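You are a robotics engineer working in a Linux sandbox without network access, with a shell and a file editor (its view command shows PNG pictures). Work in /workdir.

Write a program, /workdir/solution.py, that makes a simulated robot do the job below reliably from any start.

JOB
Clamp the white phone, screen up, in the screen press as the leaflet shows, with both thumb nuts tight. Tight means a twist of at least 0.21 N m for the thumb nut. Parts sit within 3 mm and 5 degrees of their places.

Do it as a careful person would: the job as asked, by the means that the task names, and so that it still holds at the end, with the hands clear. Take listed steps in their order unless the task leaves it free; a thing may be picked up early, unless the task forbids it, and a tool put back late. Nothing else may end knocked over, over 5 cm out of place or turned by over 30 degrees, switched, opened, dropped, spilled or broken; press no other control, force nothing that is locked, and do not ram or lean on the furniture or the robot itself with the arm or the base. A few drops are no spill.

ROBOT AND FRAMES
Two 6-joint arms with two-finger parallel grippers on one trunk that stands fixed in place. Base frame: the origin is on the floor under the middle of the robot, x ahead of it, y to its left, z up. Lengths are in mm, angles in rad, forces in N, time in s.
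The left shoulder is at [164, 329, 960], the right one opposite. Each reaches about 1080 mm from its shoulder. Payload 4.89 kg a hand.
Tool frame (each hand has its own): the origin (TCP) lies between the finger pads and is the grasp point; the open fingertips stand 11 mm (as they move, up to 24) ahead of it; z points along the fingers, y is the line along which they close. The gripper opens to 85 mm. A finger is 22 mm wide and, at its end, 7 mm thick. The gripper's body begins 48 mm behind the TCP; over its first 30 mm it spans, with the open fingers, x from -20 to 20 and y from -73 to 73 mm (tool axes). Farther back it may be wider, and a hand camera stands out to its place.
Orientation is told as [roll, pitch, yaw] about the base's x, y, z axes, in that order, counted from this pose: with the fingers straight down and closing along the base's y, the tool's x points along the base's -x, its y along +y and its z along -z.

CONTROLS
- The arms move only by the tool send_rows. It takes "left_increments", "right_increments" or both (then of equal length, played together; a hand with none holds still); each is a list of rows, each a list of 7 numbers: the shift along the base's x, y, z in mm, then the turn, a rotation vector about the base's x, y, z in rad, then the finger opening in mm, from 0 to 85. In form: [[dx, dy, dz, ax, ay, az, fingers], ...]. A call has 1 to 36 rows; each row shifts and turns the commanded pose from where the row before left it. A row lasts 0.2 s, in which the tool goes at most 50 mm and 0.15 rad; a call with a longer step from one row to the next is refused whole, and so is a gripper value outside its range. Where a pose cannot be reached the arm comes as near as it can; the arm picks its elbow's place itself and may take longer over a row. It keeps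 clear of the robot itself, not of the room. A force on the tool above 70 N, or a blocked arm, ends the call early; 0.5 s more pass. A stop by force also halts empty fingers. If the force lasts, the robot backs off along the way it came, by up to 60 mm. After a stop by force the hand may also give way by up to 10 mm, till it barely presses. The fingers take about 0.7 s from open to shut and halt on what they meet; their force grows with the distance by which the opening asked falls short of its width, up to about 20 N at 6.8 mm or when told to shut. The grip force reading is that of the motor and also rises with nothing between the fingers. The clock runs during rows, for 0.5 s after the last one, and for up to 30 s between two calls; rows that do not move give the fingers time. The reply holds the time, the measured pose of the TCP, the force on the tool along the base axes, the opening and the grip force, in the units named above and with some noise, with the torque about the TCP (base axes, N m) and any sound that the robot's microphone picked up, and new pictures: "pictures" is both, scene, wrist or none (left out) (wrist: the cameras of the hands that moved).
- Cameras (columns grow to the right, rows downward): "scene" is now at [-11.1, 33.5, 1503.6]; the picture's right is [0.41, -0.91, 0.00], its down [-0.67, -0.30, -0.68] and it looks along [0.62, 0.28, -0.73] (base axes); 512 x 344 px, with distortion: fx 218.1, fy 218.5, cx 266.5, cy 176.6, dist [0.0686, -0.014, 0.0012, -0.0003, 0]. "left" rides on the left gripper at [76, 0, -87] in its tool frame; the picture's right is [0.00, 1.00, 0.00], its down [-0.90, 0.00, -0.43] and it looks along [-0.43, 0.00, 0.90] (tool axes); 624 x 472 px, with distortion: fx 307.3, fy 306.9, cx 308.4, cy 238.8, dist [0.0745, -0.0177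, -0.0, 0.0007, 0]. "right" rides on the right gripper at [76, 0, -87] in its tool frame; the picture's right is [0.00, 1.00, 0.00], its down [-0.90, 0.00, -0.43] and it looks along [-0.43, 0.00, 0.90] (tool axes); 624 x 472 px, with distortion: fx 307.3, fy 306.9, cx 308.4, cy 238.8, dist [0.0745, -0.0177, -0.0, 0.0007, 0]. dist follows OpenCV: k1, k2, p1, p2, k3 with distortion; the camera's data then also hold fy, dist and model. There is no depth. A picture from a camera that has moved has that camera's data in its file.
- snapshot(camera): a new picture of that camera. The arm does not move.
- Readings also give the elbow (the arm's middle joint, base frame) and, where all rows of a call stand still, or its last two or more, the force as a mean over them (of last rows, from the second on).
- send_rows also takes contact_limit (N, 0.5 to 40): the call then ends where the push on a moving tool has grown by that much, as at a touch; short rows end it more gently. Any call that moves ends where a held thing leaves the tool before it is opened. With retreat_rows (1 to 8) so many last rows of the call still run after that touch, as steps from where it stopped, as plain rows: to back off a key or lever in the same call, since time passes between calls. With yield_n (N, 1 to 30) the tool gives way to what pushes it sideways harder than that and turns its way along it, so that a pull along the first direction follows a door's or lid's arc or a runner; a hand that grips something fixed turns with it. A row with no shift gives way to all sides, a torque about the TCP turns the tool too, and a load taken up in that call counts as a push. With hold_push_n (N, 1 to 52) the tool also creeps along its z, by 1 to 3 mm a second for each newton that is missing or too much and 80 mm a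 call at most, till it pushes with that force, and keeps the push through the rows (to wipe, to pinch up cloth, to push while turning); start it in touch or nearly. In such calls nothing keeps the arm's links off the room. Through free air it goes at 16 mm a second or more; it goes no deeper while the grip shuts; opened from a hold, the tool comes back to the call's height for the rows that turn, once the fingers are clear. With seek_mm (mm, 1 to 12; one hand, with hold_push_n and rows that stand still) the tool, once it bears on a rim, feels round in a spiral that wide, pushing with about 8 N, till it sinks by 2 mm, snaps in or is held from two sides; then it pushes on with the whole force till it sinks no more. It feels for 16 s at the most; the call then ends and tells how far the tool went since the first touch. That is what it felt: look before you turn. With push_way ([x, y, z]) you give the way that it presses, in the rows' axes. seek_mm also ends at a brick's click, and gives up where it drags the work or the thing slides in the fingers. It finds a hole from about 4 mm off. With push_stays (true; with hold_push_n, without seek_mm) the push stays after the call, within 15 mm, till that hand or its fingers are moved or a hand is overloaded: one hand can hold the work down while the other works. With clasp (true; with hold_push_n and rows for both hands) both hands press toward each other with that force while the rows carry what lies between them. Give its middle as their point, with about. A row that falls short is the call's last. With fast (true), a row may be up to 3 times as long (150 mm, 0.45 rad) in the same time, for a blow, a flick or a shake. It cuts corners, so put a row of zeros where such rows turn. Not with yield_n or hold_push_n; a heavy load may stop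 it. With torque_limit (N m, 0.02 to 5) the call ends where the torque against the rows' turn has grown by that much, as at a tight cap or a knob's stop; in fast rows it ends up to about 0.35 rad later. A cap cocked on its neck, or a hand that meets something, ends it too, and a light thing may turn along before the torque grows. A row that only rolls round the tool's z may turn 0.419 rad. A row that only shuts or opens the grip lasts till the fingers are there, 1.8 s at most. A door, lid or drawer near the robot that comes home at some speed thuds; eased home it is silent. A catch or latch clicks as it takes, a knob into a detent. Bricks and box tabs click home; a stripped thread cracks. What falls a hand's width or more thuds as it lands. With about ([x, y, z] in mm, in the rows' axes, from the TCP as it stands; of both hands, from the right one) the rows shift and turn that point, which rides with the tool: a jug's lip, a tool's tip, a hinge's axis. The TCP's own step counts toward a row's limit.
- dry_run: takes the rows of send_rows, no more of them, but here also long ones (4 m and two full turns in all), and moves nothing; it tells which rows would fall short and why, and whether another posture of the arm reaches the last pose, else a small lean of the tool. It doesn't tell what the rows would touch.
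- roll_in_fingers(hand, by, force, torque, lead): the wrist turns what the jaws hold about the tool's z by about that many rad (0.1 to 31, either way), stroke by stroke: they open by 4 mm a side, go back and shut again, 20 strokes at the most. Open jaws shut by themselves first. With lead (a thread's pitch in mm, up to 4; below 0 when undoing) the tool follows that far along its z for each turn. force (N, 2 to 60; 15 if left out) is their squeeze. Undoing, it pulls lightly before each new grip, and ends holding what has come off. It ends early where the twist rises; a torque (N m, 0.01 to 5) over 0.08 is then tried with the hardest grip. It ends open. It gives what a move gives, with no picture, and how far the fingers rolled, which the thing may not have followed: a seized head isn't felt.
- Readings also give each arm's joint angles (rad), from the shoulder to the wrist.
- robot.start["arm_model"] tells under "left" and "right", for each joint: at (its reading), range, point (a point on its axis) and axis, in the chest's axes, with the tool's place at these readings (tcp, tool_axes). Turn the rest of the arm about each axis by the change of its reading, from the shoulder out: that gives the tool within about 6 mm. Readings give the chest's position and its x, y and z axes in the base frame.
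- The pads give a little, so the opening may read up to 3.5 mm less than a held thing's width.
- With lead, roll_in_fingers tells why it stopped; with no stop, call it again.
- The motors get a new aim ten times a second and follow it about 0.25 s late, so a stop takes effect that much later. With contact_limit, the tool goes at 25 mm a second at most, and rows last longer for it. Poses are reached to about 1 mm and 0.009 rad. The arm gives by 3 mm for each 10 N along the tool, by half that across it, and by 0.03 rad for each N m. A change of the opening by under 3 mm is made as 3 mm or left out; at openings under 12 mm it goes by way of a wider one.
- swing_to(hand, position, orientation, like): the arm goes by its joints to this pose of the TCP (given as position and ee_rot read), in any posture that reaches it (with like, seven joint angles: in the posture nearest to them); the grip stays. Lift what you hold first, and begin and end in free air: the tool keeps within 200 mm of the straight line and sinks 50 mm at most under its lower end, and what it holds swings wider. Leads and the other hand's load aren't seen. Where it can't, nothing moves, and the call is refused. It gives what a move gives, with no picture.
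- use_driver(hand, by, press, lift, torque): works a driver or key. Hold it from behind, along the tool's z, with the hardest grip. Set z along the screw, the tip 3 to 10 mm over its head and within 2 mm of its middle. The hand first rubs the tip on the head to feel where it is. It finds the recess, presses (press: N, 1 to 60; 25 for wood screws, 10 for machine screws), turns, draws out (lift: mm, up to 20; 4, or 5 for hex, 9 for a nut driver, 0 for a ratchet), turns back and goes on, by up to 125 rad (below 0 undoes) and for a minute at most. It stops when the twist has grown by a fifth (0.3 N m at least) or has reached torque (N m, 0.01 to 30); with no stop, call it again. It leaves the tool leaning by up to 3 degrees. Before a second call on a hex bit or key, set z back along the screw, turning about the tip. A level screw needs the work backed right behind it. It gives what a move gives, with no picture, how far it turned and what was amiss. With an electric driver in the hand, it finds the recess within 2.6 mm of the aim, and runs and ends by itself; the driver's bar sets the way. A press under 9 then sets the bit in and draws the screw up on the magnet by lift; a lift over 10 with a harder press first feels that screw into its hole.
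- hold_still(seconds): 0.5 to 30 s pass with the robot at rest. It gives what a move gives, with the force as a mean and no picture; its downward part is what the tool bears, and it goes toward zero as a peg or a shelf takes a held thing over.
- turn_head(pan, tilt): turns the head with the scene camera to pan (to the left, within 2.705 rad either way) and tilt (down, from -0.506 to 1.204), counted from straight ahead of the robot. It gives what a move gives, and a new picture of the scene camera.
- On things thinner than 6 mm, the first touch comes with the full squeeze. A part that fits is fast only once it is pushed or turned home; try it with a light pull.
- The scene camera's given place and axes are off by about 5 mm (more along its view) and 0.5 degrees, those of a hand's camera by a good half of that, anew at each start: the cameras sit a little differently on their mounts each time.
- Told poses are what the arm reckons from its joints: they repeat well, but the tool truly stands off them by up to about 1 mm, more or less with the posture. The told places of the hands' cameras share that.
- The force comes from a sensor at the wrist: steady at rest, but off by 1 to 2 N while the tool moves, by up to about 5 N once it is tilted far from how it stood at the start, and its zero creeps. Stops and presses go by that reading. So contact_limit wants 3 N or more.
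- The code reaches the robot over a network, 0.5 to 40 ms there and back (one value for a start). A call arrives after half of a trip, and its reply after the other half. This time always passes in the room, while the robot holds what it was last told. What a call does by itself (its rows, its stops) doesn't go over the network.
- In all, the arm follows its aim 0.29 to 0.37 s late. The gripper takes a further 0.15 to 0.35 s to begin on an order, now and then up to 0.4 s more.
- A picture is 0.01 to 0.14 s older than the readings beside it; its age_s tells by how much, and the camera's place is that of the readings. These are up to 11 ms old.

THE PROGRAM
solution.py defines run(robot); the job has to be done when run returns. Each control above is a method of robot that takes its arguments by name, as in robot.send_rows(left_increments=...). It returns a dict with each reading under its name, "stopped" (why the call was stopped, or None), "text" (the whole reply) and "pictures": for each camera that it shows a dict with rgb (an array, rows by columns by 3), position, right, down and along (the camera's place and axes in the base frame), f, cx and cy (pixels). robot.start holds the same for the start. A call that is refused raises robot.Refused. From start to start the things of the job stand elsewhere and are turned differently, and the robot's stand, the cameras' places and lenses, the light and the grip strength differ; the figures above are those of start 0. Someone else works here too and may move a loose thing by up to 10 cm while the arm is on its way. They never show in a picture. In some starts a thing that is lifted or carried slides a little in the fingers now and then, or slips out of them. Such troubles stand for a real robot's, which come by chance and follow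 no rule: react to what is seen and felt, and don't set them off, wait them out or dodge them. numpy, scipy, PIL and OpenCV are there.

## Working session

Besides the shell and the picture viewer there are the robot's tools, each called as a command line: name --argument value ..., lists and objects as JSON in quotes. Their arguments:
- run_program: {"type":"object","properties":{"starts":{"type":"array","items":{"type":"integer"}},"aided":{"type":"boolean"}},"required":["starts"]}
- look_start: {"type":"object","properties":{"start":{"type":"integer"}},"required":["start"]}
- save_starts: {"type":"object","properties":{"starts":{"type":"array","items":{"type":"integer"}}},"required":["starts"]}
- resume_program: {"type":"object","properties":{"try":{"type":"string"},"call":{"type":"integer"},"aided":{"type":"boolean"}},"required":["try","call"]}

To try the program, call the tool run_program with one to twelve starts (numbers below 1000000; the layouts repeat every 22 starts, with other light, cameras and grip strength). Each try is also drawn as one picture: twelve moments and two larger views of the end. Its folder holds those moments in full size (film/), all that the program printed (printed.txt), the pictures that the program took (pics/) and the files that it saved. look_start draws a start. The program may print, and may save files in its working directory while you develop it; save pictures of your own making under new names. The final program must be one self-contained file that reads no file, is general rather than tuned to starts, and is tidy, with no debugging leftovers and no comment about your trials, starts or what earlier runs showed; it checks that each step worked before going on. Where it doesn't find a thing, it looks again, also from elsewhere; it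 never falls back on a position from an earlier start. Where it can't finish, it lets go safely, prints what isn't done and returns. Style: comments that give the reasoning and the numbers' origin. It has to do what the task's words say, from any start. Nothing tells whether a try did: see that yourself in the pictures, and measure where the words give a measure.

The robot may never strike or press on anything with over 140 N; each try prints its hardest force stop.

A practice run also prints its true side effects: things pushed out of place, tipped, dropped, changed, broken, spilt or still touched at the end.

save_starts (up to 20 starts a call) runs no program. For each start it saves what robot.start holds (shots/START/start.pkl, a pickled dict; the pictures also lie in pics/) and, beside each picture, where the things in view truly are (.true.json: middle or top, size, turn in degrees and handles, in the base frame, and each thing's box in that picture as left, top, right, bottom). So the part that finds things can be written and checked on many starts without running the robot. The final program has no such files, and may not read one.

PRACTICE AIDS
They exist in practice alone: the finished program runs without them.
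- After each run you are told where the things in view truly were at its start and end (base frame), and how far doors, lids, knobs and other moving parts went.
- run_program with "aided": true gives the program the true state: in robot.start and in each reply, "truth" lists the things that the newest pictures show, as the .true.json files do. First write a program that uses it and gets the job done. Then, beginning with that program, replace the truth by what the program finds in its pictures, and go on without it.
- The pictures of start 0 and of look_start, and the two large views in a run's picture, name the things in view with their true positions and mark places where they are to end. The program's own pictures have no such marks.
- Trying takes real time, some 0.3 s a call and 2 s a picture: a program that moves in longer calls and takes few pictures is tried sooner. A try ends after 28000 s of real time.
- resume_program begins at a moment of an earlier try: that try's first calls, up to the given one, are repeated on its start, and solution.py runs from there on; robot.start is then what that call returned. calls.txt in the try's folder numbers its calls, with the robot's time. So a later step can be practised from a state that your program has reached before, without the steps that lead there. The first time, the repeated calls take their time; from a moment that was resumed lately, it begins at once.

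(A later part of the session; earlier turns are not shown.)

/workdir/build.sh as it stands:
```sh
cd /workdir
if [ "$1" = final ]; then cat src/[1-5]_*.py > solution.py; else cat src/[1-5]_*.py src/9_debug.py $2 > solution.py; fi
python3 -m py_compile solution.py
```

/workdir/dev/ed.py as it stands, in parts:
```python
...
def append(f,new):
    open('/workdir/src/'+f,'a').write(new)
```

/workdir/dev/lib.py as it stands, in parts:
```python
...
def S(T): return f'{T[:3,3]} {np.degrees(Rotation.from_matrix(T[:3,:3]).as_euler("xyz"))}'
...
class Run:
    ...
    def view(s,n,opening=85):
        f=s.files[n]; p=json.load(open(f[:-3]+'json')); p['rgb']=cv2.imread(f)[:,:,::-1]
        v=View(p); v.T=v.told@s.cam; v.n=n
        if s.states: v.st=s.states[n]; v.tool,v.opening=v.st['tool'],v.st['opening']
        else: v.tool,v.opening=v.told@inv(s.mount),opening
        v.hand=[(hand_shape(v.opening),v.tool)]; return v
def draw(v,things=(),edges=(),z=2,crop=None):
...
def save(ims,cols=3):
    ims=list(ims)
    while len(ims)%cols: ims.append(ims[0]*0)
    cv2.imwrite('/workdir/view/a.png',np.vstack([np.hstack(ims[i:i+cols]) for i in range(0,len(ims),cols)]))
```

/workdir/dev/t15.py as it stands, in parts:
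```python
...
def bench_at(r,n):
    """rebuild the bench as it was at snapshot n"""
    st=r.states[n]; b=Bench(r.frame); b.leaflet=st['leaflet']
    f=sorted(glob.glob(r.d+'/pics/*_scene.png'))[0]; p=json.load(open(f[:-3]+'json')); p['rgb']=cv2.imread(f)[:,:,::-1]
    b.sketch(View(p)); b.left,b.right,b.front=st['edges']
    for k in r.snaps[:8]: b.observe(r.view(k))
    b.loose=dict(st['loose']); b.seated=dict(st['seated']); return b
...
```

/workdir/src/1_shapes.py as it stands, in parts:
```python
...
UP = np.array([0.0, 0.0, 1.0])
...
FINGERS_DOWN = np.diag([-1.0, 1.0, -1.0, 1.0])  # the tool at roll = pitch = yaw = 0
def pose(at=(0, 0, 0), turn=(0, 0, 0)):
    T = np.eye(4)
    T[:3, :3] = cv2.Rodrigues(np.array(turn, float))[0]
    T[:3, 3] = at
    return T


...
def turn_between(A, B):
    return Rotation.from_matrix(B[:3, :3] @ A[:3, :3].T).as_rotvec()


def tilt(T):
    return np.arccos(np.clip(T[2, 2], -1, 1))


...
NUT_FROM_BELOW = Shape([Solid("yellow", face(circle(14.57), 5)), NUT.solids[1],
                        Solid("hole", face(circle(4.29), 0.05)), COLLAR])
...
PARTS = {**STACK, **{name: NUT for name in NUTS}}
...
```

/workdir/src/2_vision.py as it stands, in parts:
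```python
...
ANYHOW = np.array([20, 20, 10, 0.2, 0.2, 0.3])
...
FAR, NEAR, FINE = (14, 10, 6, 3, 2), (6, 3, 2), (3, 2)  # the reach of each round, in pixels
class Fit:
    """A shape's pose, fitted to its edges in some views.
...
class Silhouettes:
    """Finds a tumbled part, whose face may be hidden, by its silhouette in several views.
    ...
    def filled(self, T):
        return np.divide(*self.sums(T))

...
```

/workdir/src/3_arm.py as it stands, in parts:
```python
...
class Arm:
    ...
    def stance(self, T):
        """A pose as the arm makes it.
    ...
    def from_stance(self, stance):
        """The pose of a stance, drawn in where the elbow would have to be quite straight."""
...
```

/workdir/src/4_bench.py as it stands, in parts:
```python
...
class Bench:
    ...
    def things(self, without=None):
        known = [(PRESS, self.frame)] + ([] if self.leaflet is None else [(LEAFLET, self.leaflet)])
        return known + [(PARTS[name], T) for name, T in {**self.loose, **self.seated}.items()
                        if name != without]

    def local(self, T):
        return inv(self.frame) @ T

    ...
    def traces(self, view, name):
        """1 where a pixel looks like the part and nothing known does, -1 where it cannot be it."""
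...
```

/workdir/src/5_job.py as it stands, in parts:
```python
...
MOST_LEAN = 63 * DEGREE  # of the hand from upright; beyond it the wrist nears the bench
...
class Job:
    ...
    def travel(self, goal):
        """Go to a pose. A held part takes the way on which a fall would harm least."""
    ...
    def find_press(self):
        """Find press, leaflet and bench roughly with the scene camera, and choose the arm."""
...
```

```bash
cd /workdir && sed -n 225,236p runs/018_start7/calls.txt; cat runs/018_start7/printed.txt | cut -c1-200 | head -20; for s in 19 17 20 1 10 4; do echo == $s; grep -B3 "fell short" runs/018_start$s/log.txt | cut -c1-230 | head -9; done
```

```text
225 511.5 s snapshot
226 512.6 s send_rows
227 513.7 s send_rows
228 514.7 s send_rows
229 516.2 s send_rows
230 516.2 s snapshot
231 517.6 s send_rows
232 518.8 s send_rows
233 520.3 s send_rows
234 525.0 s send_rows
235 527.6 s send_rows
236 528.9 s send_rows
fitting the green pad: practice drop; trying again
fitting the phone: practice drop; trying again
fitting the phone: stopped in row 3 (right hand): the held thing left the tool; the commanded pose is now the measured one; trying again
fitting the red pad: practice drop; trying again
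fitting the pressure plate: practice drop; trying again
fitting the pressure plate: the arm fell short; trying again
fitting the pressure plate: the arm fell short; trying again
fitting the pressure plate: the arm fell short; trying again
fitting the pressure plate: the arm fell short; trying again
fitting the pressure plate: the arm fell short; trying again
fitting the pressure plate: the arm fell short; trying again
fitting the pressure plate: the arm fell short; trying again
fitting the pressure plate: the arm fell short; trying again
fitting the pressure plate: the arm fell short; trying again
fitting the pressure plate: the arm fell short; trying again
fitting the pressure plate: the arm fell short; trying again
fitting the pressure plate: the arm fell short; trying again
fitting the pressure plate: the arm fell short; trying again
fitting the pressure plate: the arm fell short; trying again
fitting the pressure plate: the arm fell short; trying again
== 19
1079.5 #398     send_rows {'contact_limit': 8} [] [799.0, 167.2, 843.2]  F [-0.5, 1.2, -0.3] T [-0.13, -0.13, -0.07] 71.3
1081.2 #399 !! pick the fingers did not get the pressure plate
1083.9 #401 recover () done 
1108.3 #408 !! travel the arm fell short
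--
1362.0 #496     send_rows {'contact_limit': 8} [] [788.3, 158.1, 843.5]  F [-0.3, 1.3, -0.3] T [-0.17, -0.1, -0.06] 71.3
1363.8 #497 !! pick the fingers did not get the pressure plate
1366.5 #499 recover () done 
1389.7 #506 !! travel the arm fell short
== 17
1096.9 #451 nudge ('first thumb nut',) done 
1096.9 #451 mount ('first thumb nut',) done False
1117.4 #459 triangulate first thumb nut guess [-42.25 173.2   12.44] -> None
1153.5 #470 !! travel the arm fell short
== 20
 779.3 #345 push_poses touch [-74.94  95.57   5.06] [  -0.     0.  -121.8] 10 mm [-69.44 104.45  28.1 ] [  0.  -20.   58.2]
 779.3 #345 push_poses touch [-82.93  97.73   5.12] [  0.    0.  -91.8] 10 mm [-80.07 110.38  28.17] [-10.2  -9.8 179.9]
 779.3 #345 push_poses touch [-88.82  96.34   5.17] [  0.    0.  -61.8] 10 mm [-93.75 105.55  28.1 ] [  0.   20.  -61.8]
 791.8 #349 !! nudge the arm fell short
--
 952.5 #408 push_poses touch [-77.58  93.67   4.98] [   0.     0.  -111.5] 10 mm [-73.76 103.39  28.1 ] [   0.    20.  -111.5]
 952.5 #408 push_poses touch [-83.58  94.36   5.02] [  0.    0.  -81.5] 10 mm [-81.89 108.11  28.17] [10.1 -9.9 96.7]
 969.7 #412     send_rows {'contact_limit': 7} [] [963.6, -157.1, 767.8]  F [0.6, 0.4, 0.0] T [-0.04, 0.07, 0.02] 0.0
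 969.7 #412 !! nudge the arm fell short
== 1
1498.7 #629 push_poses touch [ 89.01 -16.66  22.61] [  0.   0. -90.] 30 mm None
1498.7 #629 push_poses touch [ 80.98 -19.02  22.74] [  0.   0. -60.] 40 mm None
1498.7 #629 push_poses touch [ 76.68 -23.32  22.74] [  0.   0. -30.] 40 mm None
1517.2 #632 !! travel the arm fell short
--
1809.3 #732 push_poses touch [ 88.97 -16.47  22.53] [  0.   0. -90.] 30 mm None
1809.3 #732 push_poses touch [ 80.92 -18.85  22.62] [  0.   0. -60.] 40 mm None
1809.3 #732 push_poses touch [ 76.63 -23.17  22.54] [  0.   0. -30.] 40 mm None
1829.5 #736 !! nudge the arm fell short
== 10
== 4
```

```bash
cd /workdir && for s in 11 14 19; do echo == $s; awk '/DROP pressure/{p=1} p' runs/018_start$s/log.txt | grep -v "push_poses\|recover ()\|most_level" | cut -c1-200 | head -18; done
```

```text
== 11
 531.7 #232 DROP pressure plate [-0.02 -3.34 52.  ] [-0.  0.  0.]
 539.2 #235 !! travel practice drop
 541.5 #237     send_rows {} ['stopped in row 3 (right hand): the held thing left the tool; the commanded pose is now the measured one'] [913.7, -265.0, 841.7]  F [0.5, 0.6, 1.0] T [-0.08, 0.06, -0.01
 541.5 #237 !! recover stopped in row 3 (right hand): the held thing left the tool; the commanded pose is now the measured one
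 567.0 #247 triangulate pressure plate guess [ 1.1  -3.39  0.  ] -> [ 5.24 12.51 19.42] [43.1  4.   1.7]
 567.0 #247 locate pressure plate [ 929.41 -270.42  758.31] [ 43.1   4.  -88.2] local [ 5.24 12.51 19.42] [43.1  4.   1.7]
 567.0 #247 !! nudge there is no room to take or to push the pressure plate
 589.8 #251 locate pressure plate [ 929.21 -266.37  759.13] [ 43.3   4.  -88.3] local [ 1.19 12.33 20.24] [43.3  4.   1.5]
 589.8 #251 !! nudge there is no room to take or to push the pressure plate
 597.0 #255 locate pressure plate [ 928.77 -265.89  759.64] [ 43.7   3.8 -88.4] local [ 0.71 11.88 20.75] [43.7  3.8  1.5]
 597.0 #255 !! nudge there is no room to take or to push the pressure plate
 604.2 #259 locate pressure plate [ 928.67 -265.59  760.27] [ 43.8   3.9 -88.4] local [ 0.42 11.79 21.39] [43.8  3.8  1.5]
 604.2 #259 !! nudge there is no room to take or to push the pressure plate
 611.1 #263 locate pressure plate [ 928.59 -265.71  760.68] [ 43.9   3.8 -88.4] local [ 0.54 11.7  21.79] [44.   3.8  1.4]
 611.1 #263 !! nudge there is no room to take or to push the pressure plate
 617.9 #267 locate pressure plate [ 928.65 -266.04  761.04] [ 44.    3.8 -88.4] local [ 0.87 11.77 22.15] [44.   3.8  1.5]
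 617.9 #267 !! nudge there is no room to take or to push the pressure plate
 625.0 #271 locate pressure plate [ 928.61 -266.1   761.21] [ 44.    3.8 -88.4] local [ 0.92 11.73 22.32] [44.   3.8  1.4]
== 14
 576.8 #227 DROP pressure plate [ -0.2  -16.68  52.  ] [0. 0. 0.]
 589.1 #230 !! travel practice drop
 591.5 #232     send_rows {} ['stopped in row 3 (right hand): the held thing left the tool; the commanded pose is now the measured one'] [853.7, -212.3, 844.8]  F [-0.2, 0.1, 1.0] T [0.03, -0.04, 0.0]
 591.5 #232 !! recover stopped in row 3 (right hand): the held thing left the tool; the commanded pose is now the measured one
 618.0 #242 triangulate pressure plate guess [ -2.14 -13.38   0.  ] -> [ 7.21 16.16 13.86] [-53.7  -1.  179.9]
 618.0 #242 locate pressure plate [ 883.58 -222.78  754.52] [-53.7  -1.   89.9] local [ 7.21 16.16 13.86] [-53.7  -1.  179.9]
 618.0 #242 !! nudge there is no room to take or to push the pressure plate
 640.2 #246 locate pressure plate [ 883.31 -222.45  754.3 ] [-53.7  -1.   89.8] local [ 6.87 15.89 13.64] [-53.7  -1.  179.8]
 640.2 #246 !! nudge there is no room to take or to push the pressure plate
 646.8 #250 locate pressure plate [ 883.12 -222.04  754.16] [-53.8  -1.   89.8] local [ 6.46 15.7  13.51] [-53.8  -1.  179.8]
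 646.8 #250 !! nudge there is no room to take or to push the pressure plate
 653.3 #254 locate pressure plate [ 883.16 -221.5   754.23] [-53.8  -1.1  89.7] local [ 5.93 15.74 13.57] [-53.8  -1.1 179.8]
 653.3 #254 !! nudge there is no room to take or to push the pressure plate
 659.6 #258 locate pressure plate [ 883.29 -220.88  754.38] [-53.8  -1.   89.8] local [ 5.3  15.87 13.72] [-53.8  -1.  179.8]
 659.6 #258 !! nudge there is no room to take or to push the pressure plate
 666.1 #262 locate pressure plate [ 883.34 -218.24  754.45] [-53.8  -1.   89.8] local [ 2.66 15.92 13.79] [-53.8  -1.  179.8]
 666.1 #262 !! nudge there is no room to take or to push the pressure plate
 672.5 #266 locate pressure plate [ 883.3  -217.29  754.72] [-53.9  -1.   89.7] local [ 1.71 15.87 14.06] [-53.9  -1.  179.8]
== 19
 537.1 #226 DROP pressure plate [  0.06 -16.67  52.  ] [  0.  -0. 180.]
 545.9 #229 !! travel practice drop
 572.5 #240 triangulate pressure plate guess [ -0.28 -38.71  20.  ] -> None
 602.0 #246 survey ('pressure plate',) edges -2000 370.0 -270.0 first thu [ 939. -275.  740.]; second th [ 655. -197.  740.]; bridge ba [ 728. -354.  740.]; pressure  [846.   1. 795.]
 624.3 #253 triangulate pressure plate guess [-312.57  -29.99   20.  ] -> [-325.13  -17.68   13.64] [11.1 -2.  90.1]
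 624.3 #253 locate pressure plate [850.88  10.6  753.58] [11.1 -2.   0.2] local [-325.13  -17.68   13.64] [11.1 -2.  90.1]
 624.3 #253 !! nudge there is no room to take or to push the pressure plate
 655.9 #262 triangulate pressure plate guess [-319.01  -39.53   20.  ] -> [-327.39  -17.93   16.84] [ 9.5 -3.7 91.3]
 655.9 #262 locate pressure plate [850.62  12.87 756.77] [ 9.5 -3.7  1.3] local [-327.39  -17.93   16.84] [ 9.5 -3.7 91.3]
 677.0 #269     send_rows {'contact_limit': 8} [] [879.7, 9.1, 782.4]  F [0.1, 1.1, 0.2] T [-0.15, -0.02, 0.02] 71.0
 678.7 #270 !! pick the fingers did not get the pressure plate
 702.7 #280 triangulate pressure plate guess [-507.36  -19.76   20.  ] -> None
 735.5 #287 survey ('pressure plate',) edges -2000 368.0 -270.0 first thu [ 939. -275.  740.]; second th [ 655. -197.  740.]; bridge ba [ 728. -354.  740.]; pressure  [843.  18. 804.]
 757.4 #294 triangulate pressure plate guess [-334.21  -27.25   20.  ] -> [-347.31  -24.01   22.84] [33.6  2.5 92. ]
 757.4 #294 locate pressure plate [844.54  32.78 762.78] [33.6  2.5  2.1] local [-347.31  -24.01   22.84] [33.6  2.5 92. ]
 776.2 #300     send_rows {'contact_limit': 8} [] [845.7, 20.8, 780.2]  F [0.3, 1.8, 0.7] T [-0.24, -0.03, 0.05] 71.3
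 778.0 #301 !! pick the fingers did not get the pressure plate
 802.2 #311 triangulate pressure plate guess [-511.08  -47.19   20.  ] -> None
```

```bash
cd /workdir && cat dev/t15.py
```

```text
exec(open('/workdir/dev/lib.py').read())
def bench_at(r,n):
    """rebuild the bench as it was at snapshot n"""
    st=r.states[n]; b=Bench(r.frame); b.leaflet=st['leaflet']
    f=sorted(glob.glob(r.d+'/pics/*_scene.png'))[0]; p=json.load(open(f[:-3]+'json')); p['rgb']=cv2.imread(f)[:,:,::-1]
    b.sketch(View(p)); b.left,b.right,b.front=st['edges']
    for k in r.snaps[:8]: b.observe(r.view(k))
    b.loose=dict(st['loose']); b.seated=dict(st['seated']); return b
if __name__=='__main__' and len(sys.argv)>3:
    r=Run(sys.argv[1]); name=[k for k in PARTS if k.startswith(sys.argv[2])][0]; ns=[int(a) for a in sys.argv[3:]]
    b=bench_at(r,ns[0]); vs=[r.view(n) for n in ns]
    t=time.time(); maps=[b.traces(v,name) for v in vs]; g=b.glimpse(vs[0],name); print(S(b.local(g)),time.time()-t)
    sil=Silhouettes(vs,maps,PARTS[name])
    for k in range(3):
        t=time.time(); T=sil.best(b.frame,b.local(g)[:2,3],(0,np.pi) if PARTS[name].round else (-1.6,1.6)); f=Fit(vs,PARTS[name],T,b.things(name),ANYHOW/5)
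        print(S(b.local(T)),sil.sums(T),round(time.time()-t,1),'|',S(b.local(f.T)),f.share,f.match)
    save([draw(v,[(PARTS[name],T)],z=1) for v in vs]+[cv2.cvtColor(((m+1)*127).astype(np.uint8),cv2.COLOR_GRAY2BGR) for m in maps],len(vs))
```

```bash
cd /workdir && cat > dev/show.py <<'E'
exec(open('/workdir/dev/lib.py').read())
ims=[]
for a in sys.argv[1:]:
    run,ns=a.split(':'); r=Run(run)
    for n in ns.split(','):
        n=max(k for k in r.snaps if k<=int(n)); ims.append(draw(r.view(n),z=0.9))
save(ims,3)
E
grep snapshot runs/018_start11/calls.txt | awk '$1>236&&$1<250{print $1}' | xargs; grep snapshot runs/018_start14/calls.txt | awk '$1>231&&$1<243{print $1}' | xargs; grep snapshot runs/018_start19/calls.txt | awk '$1>228&&$1<241{print $1}' | xargs; python3 dev/show.py 018_start11:243,245,247 018_start14:238,240,242 018_start19:236,238,240
```

```text
242 244 247
237 239 242
235 237 240
```

View /workdir/view/a.png

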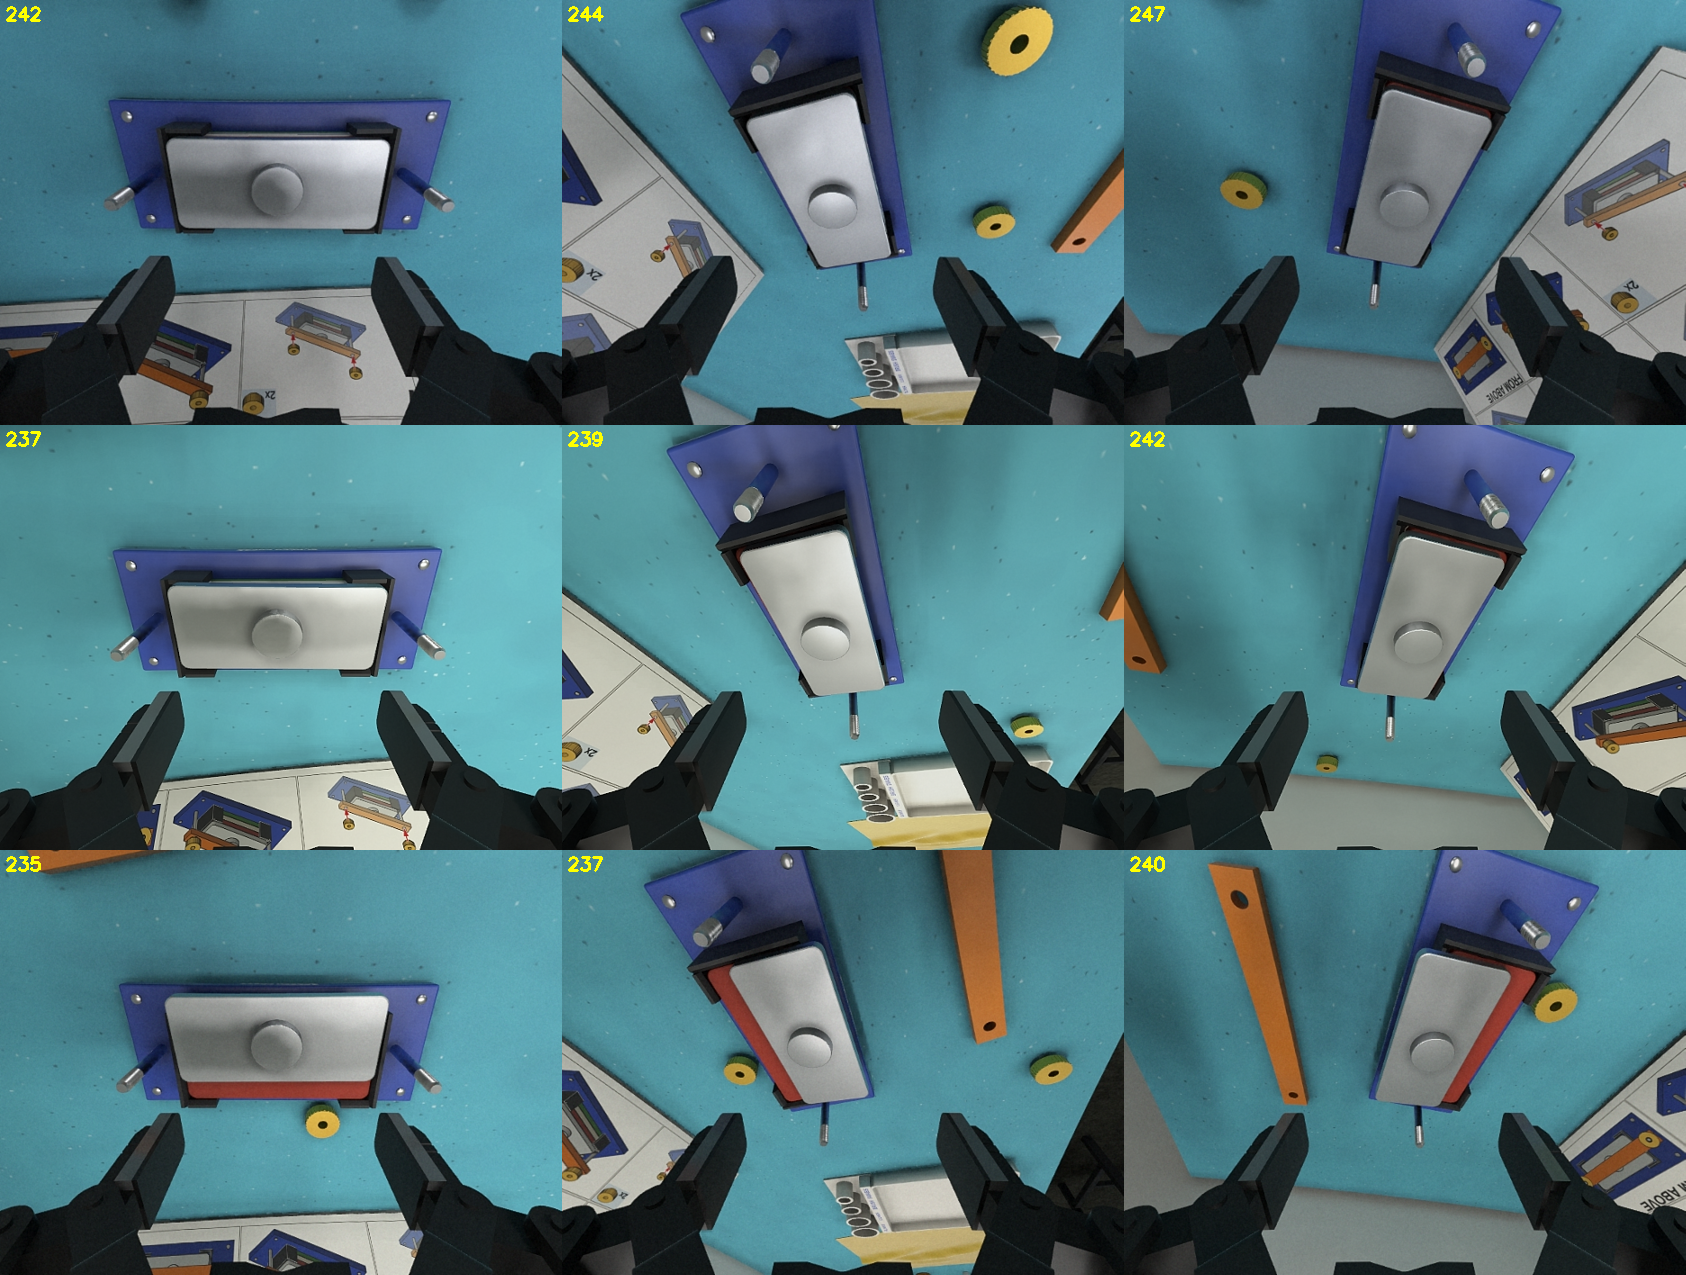

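```bash
cd /workdir && for s in 4 20; do echo == $s; awk '/DROP first/{p=1} p' runs/018_start$s/log.txt | grep -v "push_poses\|recover ()\|most_level\|mount (" | cut -c1-210 | head -34; done
```

```text
== 4
1358.9 #530 DROP first thumb nut [-73.11 -24.52  84.99] [  0.1   0.  -31.5]
1364.8 #533 !! travel practice drop
1389.6 #543 triangulate first thumb nut guess [-162.88 -122.79    0.03] -> [-162.82 -122.92    0.08] [0.2 0.4 0. ]
1389.6 #543 locate first thumb nut [744.8  -51.02 739.97] [  0.2   0.4 -90.2] local [-162.82 -122.92    0.08] [0.2 0.4 0. ]
1405.3 #549     send_rows {'contact_limit': 8} [] [745.0, -51.3, 766.9]  F [-0.8, 0.4, 0.4] T [-0.07, -0.13, 0.02] 40.8
1408.6 #552 measure_held slid [ 0.27 -0.22  0.08] [0.  0.2 0. ] at [-162.83 -123.07   32.01] [  0.    0.2 -75. ] m 0.95
1408.6 #552 pick first thumb nut exact=True askew=False cost 0.0 w 29.1 stance [-0.  0. -4.] grasp [-0.11  0.08 26.99] [  0.2   0.3 179.9] open 26.8 slack 145 side 335
1414.7 #554 measure_held slid [-0.44 -0.4   0.14] [ 0.1  0.3 -0. ] at [-90.24  -0.99  86.18] [ -0.2  -0.5 -15.5] m 0.96
1417.3 #556     send_rows {'contact_limit': 7} [] [868.7, -124.4, 842.4]  F [-0.3, 0.5, 0.0] T [-0.08, -0.07, 0.02] 26.8
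1417.3 #557 measure_held slid [-0.27 -0.61  0.17] [ 0.1  0.3 -0. ] at [-90.07   0.43  75.71] [ -0.2   0.1 -15.5] m 0.96
1422.0 #561     send_rows {'contact_limit': 7} [] [868.0, -125.0, 837.6]  F [-4.6, 0.2, 4.7] T [-0.01, -0.09, 0.0] 26.8
1430.0 #564 set_in ('first thumb nut',) done 
1437.2 #567 withdraw () done 
1437.2 #567 real 1722 cpu 188
== 20
 748.4 #332 DROP first thumb nut [-65.88  18.48  85.01] [  0.   0. -32.]
 754.7 #335 !! travel practice drop
 779.3 #345 triangulate first thumb nut guess [-81.93  70.89  20.  ] -> [-82.55  83.2   15.15] [179.5   0.3 -31.8]
 779.3 #345 locate first thumb nut [ 950.68 -132.06  755.01] [ 179.5    0.3 -121.8] local [-82.55  83.2   15.15] [179.5   0.3 -31.8]
 791.8 #349 !! nudge the arm fell short
 816.1 #359 triangulate first thumb nut guess [-82.34  78.63   2.37] -> [-82.37  83.1   15.03] [180.    0.4  -4.8]
 816.1 #359 locate first thumb nut [ 950.57 -132.24  754.89] [180.    0.4 -94.7] local [-82.37  83.1   15.03] [180.    0.4  -4.8]
 832.9 #363     send_rows {'contact_limit': 7} [] [934.8, -106.8, 767.6]  F [0.9, 0.1, -0.1] T [0.0, 0.09, 0.01] 0.0
 834.3 #364     send_rows {'contact_limit': 12} [] [941.0, -120.0, 767.7]  F [0.2, 1.1, 0.1] T [-0.07, 0.06, 0.0] 0.0
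 836.9 #366 nudge ('first thumb nut',) done 
 857.5 #374 triangulate first thumb nut guess [-77.88  76.05  20.  ] -> [-78.04  85.65  15.31] [179.3   0.2 -37.1]
 857.5 #374 locate first thumb nut [ 953.13 -136.56  755.17] [ 179.3    0.2 -127.1] local [-78.04  85.65  15.31] [179.3   0.2 -37.1]
 878.9 #381     send_rows {'contact_limit': 7} [] [934.8, -166.5, 772.5]  F [0.6, 0.1, -0.3] T [-0.01, 0.06, 0.04] 0.0
 880.3 #382     send_rows {'contact_limit': 12} [] [943.3, -154.5, 772.8]  F [0.0, 0.0, -0.9] T [0.02, -0.03, 0.0] 0.0
 882.9 #384 nudge ('first thumb nut',) done 
 905.9 #392 triangulate first thumb nut guess [-81.49  78.59  20.  ] -> [-80.84  87.99  14.95] [179.5   0.5 -93.4]
 905.9 #392 locate first thumb nut [ 955.47 -133.76  754.81] [179.5   0.5 176.6] local [-80.84  87.99  14.95] [179.5   0.5 -93.4]
 925.4 #397     send_rows {'contact_limit': 7} [] [982.5, -138.0, 768.1]  F [0.7, 0.3, 0.7] T [-0.05, 0.07, 0.01] 0.0
 926.9 #398     send_rows {'contact_limit': 12} [] [968.1, -136.1, 768.8]  F [1.8, 1.1, 1.5] T [-0.1, 0.01, -0.02] 0.0
 929.4 #400 nudge ('first thumb nut',) done 
 952.5 #408 triangulate first thumb nut guess [-82.22  69.83  20.  ] -> [-82.12  79.79  14.92] [179.9   0.5 -51.5]
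 952.5 #408 locate first thumb nut [ 947.26 -132.49  754.78] [ 179.9    0.5 -141.5] local [-82.12  79.79  14.92] [179.9   0.5 -51.5]
 969.7 #412     send_rows {'contact_limit': 7} [] [963.6, -157.1, 767.8]  F [0.6, 0.4, 0.0] T [-0.04, 0.07, 0.02] 0.0
 969.7 #412 !! nudge the arm fell short
 994.1 #422 triangulate first thumb nut guess [-82.28  70.05  20.  ] -> [-82.09  79.78  15.27] [179.7   0.3 -25.3]
 994.1 #422 locate first thumb nut [ 947.25 -132.52  755.14] [ 179.7    0.3 -115.3] local [-82.09  79.78  15.27] [179.7   0.3 -25.3]
1008.4 #425     send_rows {'contact_limit': 7} [] [941.3, -103.5, 767.5]  F [0.8, 0.5, 0.0] T [-0.05, 0.11, 0.0] 0.0
1010.0 #426     send_rows {'contact_limit': 12} [] [942.7, -118.5, 768.0]  F [1.6, 1.4, 0.8] T [-0.15, 0.24, -0.03] 0.0
1012.6 #428 nudge ('first thumb nut',) done 
1033.1 #436 triangulate first thumb nut guess [-75.66  70.92  20.  ] -> [-75.93  80.55  15.12] [178.5   0.4 -96.3]
1033.1 #436 locate first thumb nut [ 948.03 -138.68  754.98] [178.5   0.4 173.8] local [-75.93  80.55  15.12] [178.5   0.4 -96.3]
1051.4 #442     send_rows {'contact_limit': 7} [] [973.1, -126.2, 767.1]  F [0.9, 0.4, -0.4] T [-0.03, 0.09, 0.01] 0.0
1052.9 #443     send_rows {'contact_limit': 12} [] [959.3, -132.2, 767.7]  F [0.8, 1.0, -0.5] T [-0.12, 0.07, -0.02] 0.0
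1055.4 #445 nudge ('first thumb nut',) done 
```

```bash
cd /workdir && awk '/mount ..bridge bar.,. done True/{p=1} p' runs/018_start4/log.txt | grep -v "push_poses\|recover ()\|most_level\|mount (" | cut -c1-210 | head -24; echo; grep -n "not where" runs/018_start*/log.txt | cut -d: -f1 | uniq -c;  awk '/mount ..bridge bar.,. done True/{p=1} p' runs/018_start4/log.txt | grep -v "push_poses\|recover ()\|most_level\|mount (" | cut -c1-210 | grep -B14 DROP
```

```text
 549.4 #239 locate first thumb nut [ 965.28 -183.53  740.53] [  0.4  -0.2 -90.2] local [-30.95  97.94   0.66] [ 0.4 -0.2 -0. ]
 558.7 #245     send_rows {'contact_limit': 8} [] [964.0, -184.2, 764.9]  F [-0.9, 0.0, 1.3] T [0.01, -0.13, 0.04] 41.2
 561.8 #248 measure_held slid [-0.46 -0.59 -0.01] [-0.  -0.1  0. ] at [-31.56  98.11  32.85] [ -0.1  -0.1 -75. ] m 0.95
 561.8 #248 pick first thumb nut exact=False askew=False cost 4.5 w 29.1 stance [5. 1. 9.] grasp [ 1.12  0.05 24.67] [   0.1   -5.1 -179.8] open 28.9 slack 11 side 212
 564.4 #249     send_rows {} ['stopped in row 7 (right hand): the held thing left the tool; the commanded pose is now the measured one'] [950.1, -287.7, 799.3]  F [-0.9, 0.1, 0.0] T [-0.03, -0.11, 0.0] 0.0
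 564.4 #249 !! travel stopped in row 7 (right hand): the held thing left the tool; the commanded pose is now the measured one
 587.2 #259 triangulate first thumb nut guess [-7.78 59.87 20.  ] -> [-15.62  66.85  15.02] [178.5   0.7   3.2]
 587.2 #259 locate first thumb nut [ 934.14 -198.77  754.89] [178.5   0.7 -86.9] local [-15.62  66.85  15.02] [178.5   0.7   3.2]
 597.0 #261 !! pick the first thumb nut is not where it was
 618.8 #270 triangulate first thumb nut guess [-15.62  58.97  20.  ] -> [-15.56  66.54  15.32] [178.    0.1 -21.6]
 618.8 #270 locate first thumb nut [ 933.83 -198.84  755.19] [ 178.     0.1 -111.8] local [-15.56  66.54  15.32] [178.    0.1 -21.6]
 639.0 #275     send_rows {'contact_limit': 7} [] [943.8, -173.0, 768.2]  F [-0.1, -0.2, 0.8] T [0.03, -0.03, 0.02] 0.0
 640.7 #276     send_rows {'contact_limit': 12} [] [938.7, -186.8, 767.9]  F [0.1, 0.2, 0.9] T [-0.02, 0.02, 0.01] 0.0
 643.2 #278 nudge ('first thumb nut',) done 
 666.0 #286 triangulate first thumb nut guess [-7.96 55.83 20.  ] -> [-7.79 63.51 15.1 ] [172.4  -0.    2.3]
 666.0 #286 locate first thumb nut [ 930.78 -206.6   754.97] [172.4  -0.  -87.8] local [-7.79 63.51 15.1 ] [172.4  -0.    2.3]
 676.3 #288 !! pick the first thumb nut is not where it was
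 697.9 #297 triangulate first thumb nut guess [-7.88 56.13 20.  ] -> [-7.61 63.64 15.02] [172.8  -0.2   2.9]
 697.9 #297 locate first thumb nut [ 930.91 -206.78  754.89] [172.8  -0.2 -87.3] local [-7.61 63.64 15.02] [172.8  -0.2   2.9]
 708.2 #299 !! pick the first thumb nut is not where it was
 729.9 #308 triangulate first thumb nut guess [-7.99 56.02 20.  ] -> [-7.81 63.65 14.82] [171.1   0.1  -5.6]
 729.9 #308 locate first thumb nut [ 930.92 -206.57  754.69] [171.1   0.1 -95.8] local [-7.81 63.65 14.82] [171.1   0.1  -5.6]
 739.2 #310 !! pick the first thumb nut is not where it was
 760.7 #319 triangulate first thumb nut guess [-7.64 56.16 20.  ] -> [-7.77 63.73 15.  ] [175.4   0.7   8.4]

      1 runs/018_start0/log.txt
      4 runs/018_start10/log.txt
      1 runs/018_start16/log.txt
     10 runs/018_start20/log.txt
     15 runs/018_start4/log.txt
1252.5 #491 triangulate first thumb nut guess [-41.71  54.33  20.  ] -> [-41.34  61.45  14.69] [162.1  -0.2  -3.4]
1252.5 #491 locate first thumb nut [ 928.82 -173.04  754.56] [162.1  -0.2 -93.5] local [-41.34  61.45  14.69] [162.1  -0.2  -3.4]
1261.3 #493 !! pick the first thumb nut is not where it was
1282.2 #502 triangulate first thumb nut guess [-41.67  54.57  20.  ] -> [-40.7   67.16  15.08] [152.1   0.   -6.3]
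1282.2 #502 locate first thumb nut [ 934.53 -173.7   754.96] [152.1   0.  -96.4] local [-40.7   67.16  15.08] [152.1   0.   -6.3]
1297.6 #508     send_rows {'contact_limit': 8} [] [933.4, -175.6, 768.1]  F [-1.3, 0.5, 0.0] T [-0.1, -0.18, -0.01] 43.6
1301.5 #510 pick first thumb nut exact=False askew=True cost 9.8 w 29.1 stance [13.  7.  0.] grasp [  7.37   0.01 -11.67] [-180.    40.  -179.8] open 27.6 slack 74 side 193
1313.7 #512     send_rows {'contact_limit': 8} [] [756.5, -190.4, 761.0]  F [1.3, -0.6, 6.4] T [0.13, 0.07, 0.06] 27.6
1316.8 #514 put_aside () done 
1341.5 #522 triangulate first thumb nut guess [ -21.02 -110.71    0.03] -> [ -21.26 -110.26   -0.07] [ 0.5 -0.6 92.7]
1341.5 #522 locate first thumb nut [ 757.05 -192.62  739.81] [ 0.5 -0.6  2.5] local [ -21.26 -110.26   -0.07] [ 0.5 -0.6 92.7]
1355.8 #527     send_rows {'contact_limit': 8} [] [757.0, -192.9, 766.9]  F [-0.1, 0.0, 0.0] T [-0.02, -0.04, 0.03] 40.8
1358.9 #530 measure_held slid [ 0.26 -0.25  0.06] [-0.   0.2 -0. ] at [ -21.46 -110.5    32.  ] [ -0.    0.2 -87.3] m 0.98
1358.9 #530 pick first thumb nut exact=True askew=False cost 0.0 w 29.1 stance [-0.  0. -5.] grasp [ 0.09  0.13 27.08] [  0.3   0.2 179.7] open 27.2 slack 190 side 206
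1358.9 #530 DROP first thumb nut [-73.11 -24.52  84.99] [  0.1   0.  -31.5]
```

```bash
cd /workdir && cat > dev/t18.py <<'E'
import sys; A=sys.argv[1:]; sys.argv=['x']
exec(open('/workdir/dev/t15.py').read())
ims=[];ms=[]
for a in A:
    run,nm,n=a.split(':'); r=Run(run); name=[k for k in PARTS if k.startswith(nm)][0]; n=max(k for k in r.snaps if k<=int(n))
    b=bench_at(r,n); v=r.view(n); T=b.loose[name]; m=b.traces(v,name)
    print(run,n,S(b.local(T)),'filled',Silhouettes([v],[m],PARTS[name]).filled(T),'tool',S(b.local(v.tool)@FINGERS_DOWN))
    for sh in (PARTS[name],NUT_FROM_BELOW):
        f=Fit([v],sh,T,b.things(name),ANYHOW/5,FAR); print('  ',f.share,f.match,S(b.local(f.T)))
    ims.append(draw(v,[(PARTS[name],T)],z=0.9)); ms.append(cv2.resize(cv2.cvtColor(((m+1)*127).astype(np.uint8),cv2.COLOR_GRAY2BGR),ims[-1].shape[1::-1]))
save(ims+ms,len(ims))
E
grep "not where" runs/018_start20/log.txt runs/018_start10/log.txt | cut -c1-100; python3 dev/t18.py 018_start4:first:261 018_start20:first:$(grep "not where" runs/018_start20/log.txt | head -1 | sed 's/.*#\([0-9]*\).*/\1/') 018_start10:second:$(grep "not where" runs/018_start10/log.txt | tail -1 | sed 's/.*#\([0-9]*\).*/\1/')
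```

```text
runs/018_start20/log.txt: 589.7 #266 !! pick the bridge bar is not where it was
runs/018_start20/log.txt:1084.3 #455 !! pick the first thumb nut is not where it was
runs/018_start20/log.txt:1115.0 #466 !! pick the first thumb nut is not where it was
runs/018_start20/log.txt:1145.7 #477 !! pick the first thumb nut is not where it was
runs/018_start20/log.txt:1218.0 #503 !! pick the first thumb nut is not where it was
runs/018_start20/log.txt:1410.3 #575 !! pick the first thumb nut is not where it was
runs/018_start20/log.txt:1440.3 #586 !! pick the first thumb nut is not where it was
runs/018_start20/log.txt:1470.5 #597 !! pick the first thumb nut is not where it was
runs/018_start20/log.txt:1551.8 #624 !! pick the first thumb nut is not where it was
runs/018_start20/log.txt:1628.4 #650 !! pick the first thumb nut is not where it was
runs/018_start10/log.txt:1205.4 #512 !! pick the second thumb nut is not where it was
runs/018_start10/log.txt:1333.4 #557 !! pick the second thumb nut is not where it was
runs/018_start10/log.txt:1367.4 #568 !! pick the second thumb nut is not where it was
runs/018_start10/log.txt:1400.8 #579 !! pick the second thumb nut is not where it was
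018_start4 261 [-15.62  66.85  15.02] [178.52   0.68   3.23] filled -0.2998929455355182 tool [-14.68  60.41  58.33] [  0.68 -28.59  92.98]
   0.0 0.0 [-15.62  66.85  15.02] [178.52   0.68   3.23]
   0.0 0.0 [-15.62  66.85  15.02] [178.52   0.68   3.23]
018_start20 266 [23.54 72.12  0.46] [0.04 0.01 0.  ] filled 0.0 tool [  47.38 -220.27   58.81] [ -0.29   0.23 172.87]
   0.0 0.0 [23.54 72.12  0.46] [0.04 0.01 0.  ]
   0.0 0.0 [23.54 72.12  0.46] [0.04 0.01 0.  ]
018_start10 579 [ 98.65 -30.22  27.92] [ 151.12    0.   -113.4 ] filled -0.29730471449424345 tool [109.22 -25.91  75.85] [-13.93  -4.52 -49.2 ]
   0.0 0.0 [ 98.65 -30.22  27.92] [ 151.12    0.   -113.4 ]
   0.0 0.0 [ 99.54 -29.51  27.6 ] [ 151.17    0.03 -113.42]
```

View /workdir/view/a.png

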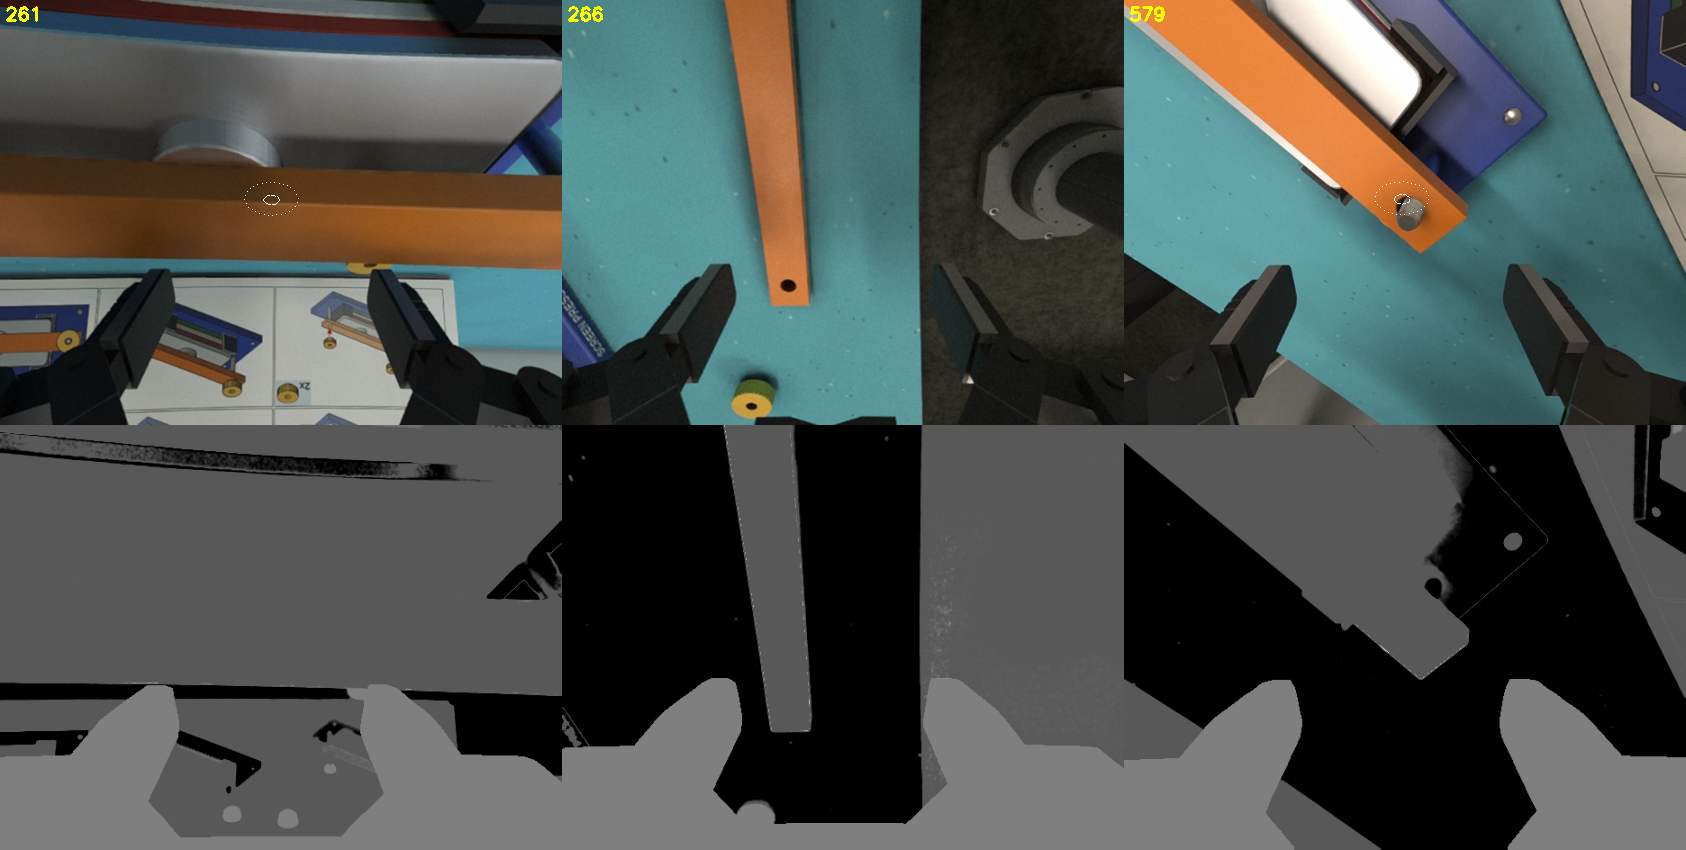

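```bash
cd /workdir && cat > dev/x_dry.py <<'E'

def run(robot):
    j=Job(robot); j.find_press(); arm=j.arm; b=j.bench
    j.travel(b.frame@pose((0,-120,200),np.pi/2*UP)@FINGERS_DOWN)
    rng=np.random.default_rng(int(b.frame[0,3]))
    out=[]; s0=arm.stance(arm.aim)[0]
    for k in range(900):
        while True:
            s=np.array([s0[0]+rng.uniform(-.3,.3),rng.uniform(350,820),rng.uniform(765,850),rng.uniform(-1.1,1.1),rng.uniform(-1.0,1.0),rng.uniform(-2.9,2.9)])
            T=arm.from_stance(s)
            if tilt(T)>np.pi-MOST_LEAN and arm.stance(T)[2]>5: break
        rows=[]; at=arm.aim
        for u in np.linspace(0,1,13)[1:]:
            Q=arm.from_stance(s0+(s-s0)*u); rows.append([*map(float,(Q-at)[:3,3]),*map(float,turn_between(at,Q)),85.]); at=Q
        r=robot.dry_run(**{arm.hand+'_increments':rows})
        out.append((s,arm.stance(T)[2],{a:v for a,v in r.items() if a!='pictures'}))
    pickle.dump(out,open('dry.pkl','wb'))
    print(out[0][2])
E
sh build.sh dev dev/x_dry.py
```

```text
(no output)
```

run_program --starts '[20,0]'

```text
start 20: the program ran to its end; ended at 24 s after 902 calls; force stops 0; side effects: none; picture: runs/019_start20/film.png
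truly, at the start (base frame, mm): green pad middle [961.0, -18.0, 744.0], turned -89.0 degrees; white phone middle [824.0, -29.0, 745.0], turned -73.0 degrees; red pad middle [893.0, -388.0, 744.0], turned 161.0 degrees; pressure plate middle [741.0, -269.0, 748.0], turned -73.0 degrees; bridge bar middle [651.0, -264.0, 745.0], turned -97.0 degrees; thumb nut middle [940.0, -239.0, 747.0], turned 40.0 degrees; thumb nut middle [727.0, -129.0, 747.0], turned -38.0 degrees
truly, at the end (base frame, mm): green pad middle [961.0, -18.0, 744.0], turned -89.0 degrees; white phone middle [824.0, -29.0, 745.0], turned -73.0 degrees; red pad middle [893.0, -388.0, 744.0], turned 161.0 degrees; pressure plate middle [741.0, -269.0, 748.0], turned -73.0 degrees; bridge bar middle [651.0, -264.0, 745.0], turned -97.0 degrees; thumb nut middle [940.0, -239.0, 747.0], turned 40.0 degrees; thumb nut middle [727.0, -129.0, 747.0], turned -38.0 degrees; leaflet middle [1122.0, -257.0, 873.0], turned -87.0 degrees; swab tube middle [718.0, 730.0, 779.0], turned -90.0 degrees; cleaning tray middle [800.0, 185.0, 754.0], turned -90.0 degrees; microfibre cloth middle [823.0, 495.0, 742.0], its own corners [[644.0, 627.0, 741.0], [687.0, 318.0, 741.0], [1002.0, 366.0, 741.0], [957.0, 667.0, 741.0]], 99% lying open
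{'stopped': None, 'text': 'every row is in reach', 'every row is in reach': ''}

start 0: the program ran to its end; ended at 43 s after 902 calls; force stops 0; side effects: none; picture: runs/019_start0/film.png
truly, at the start (base frame, mm): green pad middle [687.0, 661.0, 744.0], turned -145.0 degrees; white phone middle [466.0, 522.0, 745.0], turned -93.0 degrees; red pad middle [879.0, 296.0, 744.0], turned 134.0 degrees; pressure plate middle [810.0, 207.0, 748.0], turned 121.0 degrees; bridge bar middle [625.0, 282.0, 745.0], turned 135.0 degrees; thumb nut middle [582.0, 571.0, 747.0], turned -17.0 degrees; thumb nut middle [593.0, 448.0, 747.0], turned 5.0 degrees; cleaning tray middle [399.0, 732.0, 754.0], turned -45.0 degrees
truly, at the end (base frame, mm): green pad middle [687.0, 661.0, 744.0], turned -145.0 degrees; white phone middle [466.0, 522.0, 745.0], turned -93.0 degrees; red pad middle [879.0, 296.0, 744.0], turned 134.0 degrees; pressure plate middle [810.0, 207.0, 748.0], turned 121.0 degrees; bridge bar middle [625.0, 282.0, 745.0], turned 135.0 degrees; thumb nut middle [582.0, 571.0, 747.0], turned -17.0 degrees; thumb nut middle [593.0, 448.0, 747.0], turned 5.0 degrees; leaflet middle [885.0, 745.0, 873.0], turned -48.0 degrees
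{'stopped': None, 'text': 'every row is in reach', 'every row is in reach': ''}
```

```bash
cd /workdir && cat > dev/t19.py <<'E'
import pickle,re,numpy as np,collections
np.set_printoptions(precision=2,suppress=True,linewidth=200)
for s in (20,0):
    d=pickle.load(open(f'/workdir/runs/019_start{s}/dry.pkl','rb'))
    bad=[x for x in d if 'every row' not in x[2]['text']]
    print(s,len(bad)); c=collections.Counter(re.sub(r'[-0-9.]+','N',x[2]['text'])[:200] for x in bad)
    for k,v in c.most_common(6): print(v,repr(k))
    for x in bad[:14]: print(x[0],round(x[1]),x[2]['text'][:230].replace('\n',' | '))
E
python3 dev/t19.py
```

```text
20 0
0 0
```

```bash
cd /workdir && sed -n 344,352p runs/018_start20/calls.txt; sed -n 407,414p runs/018_start20/calls.txt; grep -h "fell short" runs/01[5-8]_start*/log.txt | awk '{print $4}' | sort | uniq -c; grep -l "fell short" runs/01[0-8]_start*/log.txt;  grep -B4 -A2 "fell short" runs/018_start17/log.txt | cut -c1-200; sed -n 458,473p runs/018_start17/calls.txt | xargs
```

```text
344 779.3 s send_rows
345 779.3 s snapshot
346 785.7 s send_rows
347 789.6 s send_rows
348 790.7 s send_rows
349 791.8 s send_rows
350 793.0 s send_rows
351 794.5 s send_rows
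352 796.3 s send_rows
407 952.5 s send_rows
408 952.5 s snapshot
409 958.4 s send_rows
410 965.5 s send_rows
411 966.6 s send_rows
412 969.7 s send_rows
413 971.0 s send_rows
414 972.4 s send_rows
      3 line_up
      3 nudge
      1 pick
     10 recover
     28 run_down
     10 set_in
      5 travel
runs/016_start0/log.txt
runs/016_start1/log.txt
runs/016_start14/log.txt
runs/016_start4/log.txt
runs/016_start7/log.txt
runs/017_start12/log.txt
runs/017_start13/log.txt
runs/017_start15/log.txt
runs/017_start18/log.txt
runs/017_start2/log.txt
runs/017_start3/log.txt
runs/017_start5/log.txt
runs/017_start8/log.txt
runs/017_start9/log.txt
runs/018_start1/log.txt
runs/018_start17/log.txt
runs/018_start19/log.txt
runs/018_start20/log.txt
runs/018_start7/log.txt
1094.3 #449     send_rows {'contact_limit': 12} [] [1025.0, -168.2, 776.7]  F [-1.2, 0.9, 2.8] T [-0.06, 0.05, 0.01] 0.0
1096.9 #451 nudge ('first thumb nut',) done 
1096.9 #451 mount ('first thumb nut',) done False
1117.4 #459 triangulate first thumb nut guess [-42.25 173.2   12.44] -> None
1153.5 #470 !! travel the arm fell short
1156.3 #472 recover () done 
1189.3 #486 survey ('first thumb nut',) edges -2000 368.0 -270.0 second th [ 942. -249.  741.]
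458 1117.4 s send_rows 459 1117.4 s snapshot 460 1130.4 s send_rows 461 1130.4 s snapshot 462 1135.7 s send_rows 463 1135.7 s snapshot 464 1139.4 s send_rows 465 1139.5 s snapshot 466 1144.0 s send_rows 467 1144.0 s snapshot 468 1148.1 s send_rows 469 1148.1 s snapshot 470 1153.5 s send_rows 471 1154.8 s send_rows 472 1156.3 s send_rows 473 1160.3 s send_rows
```

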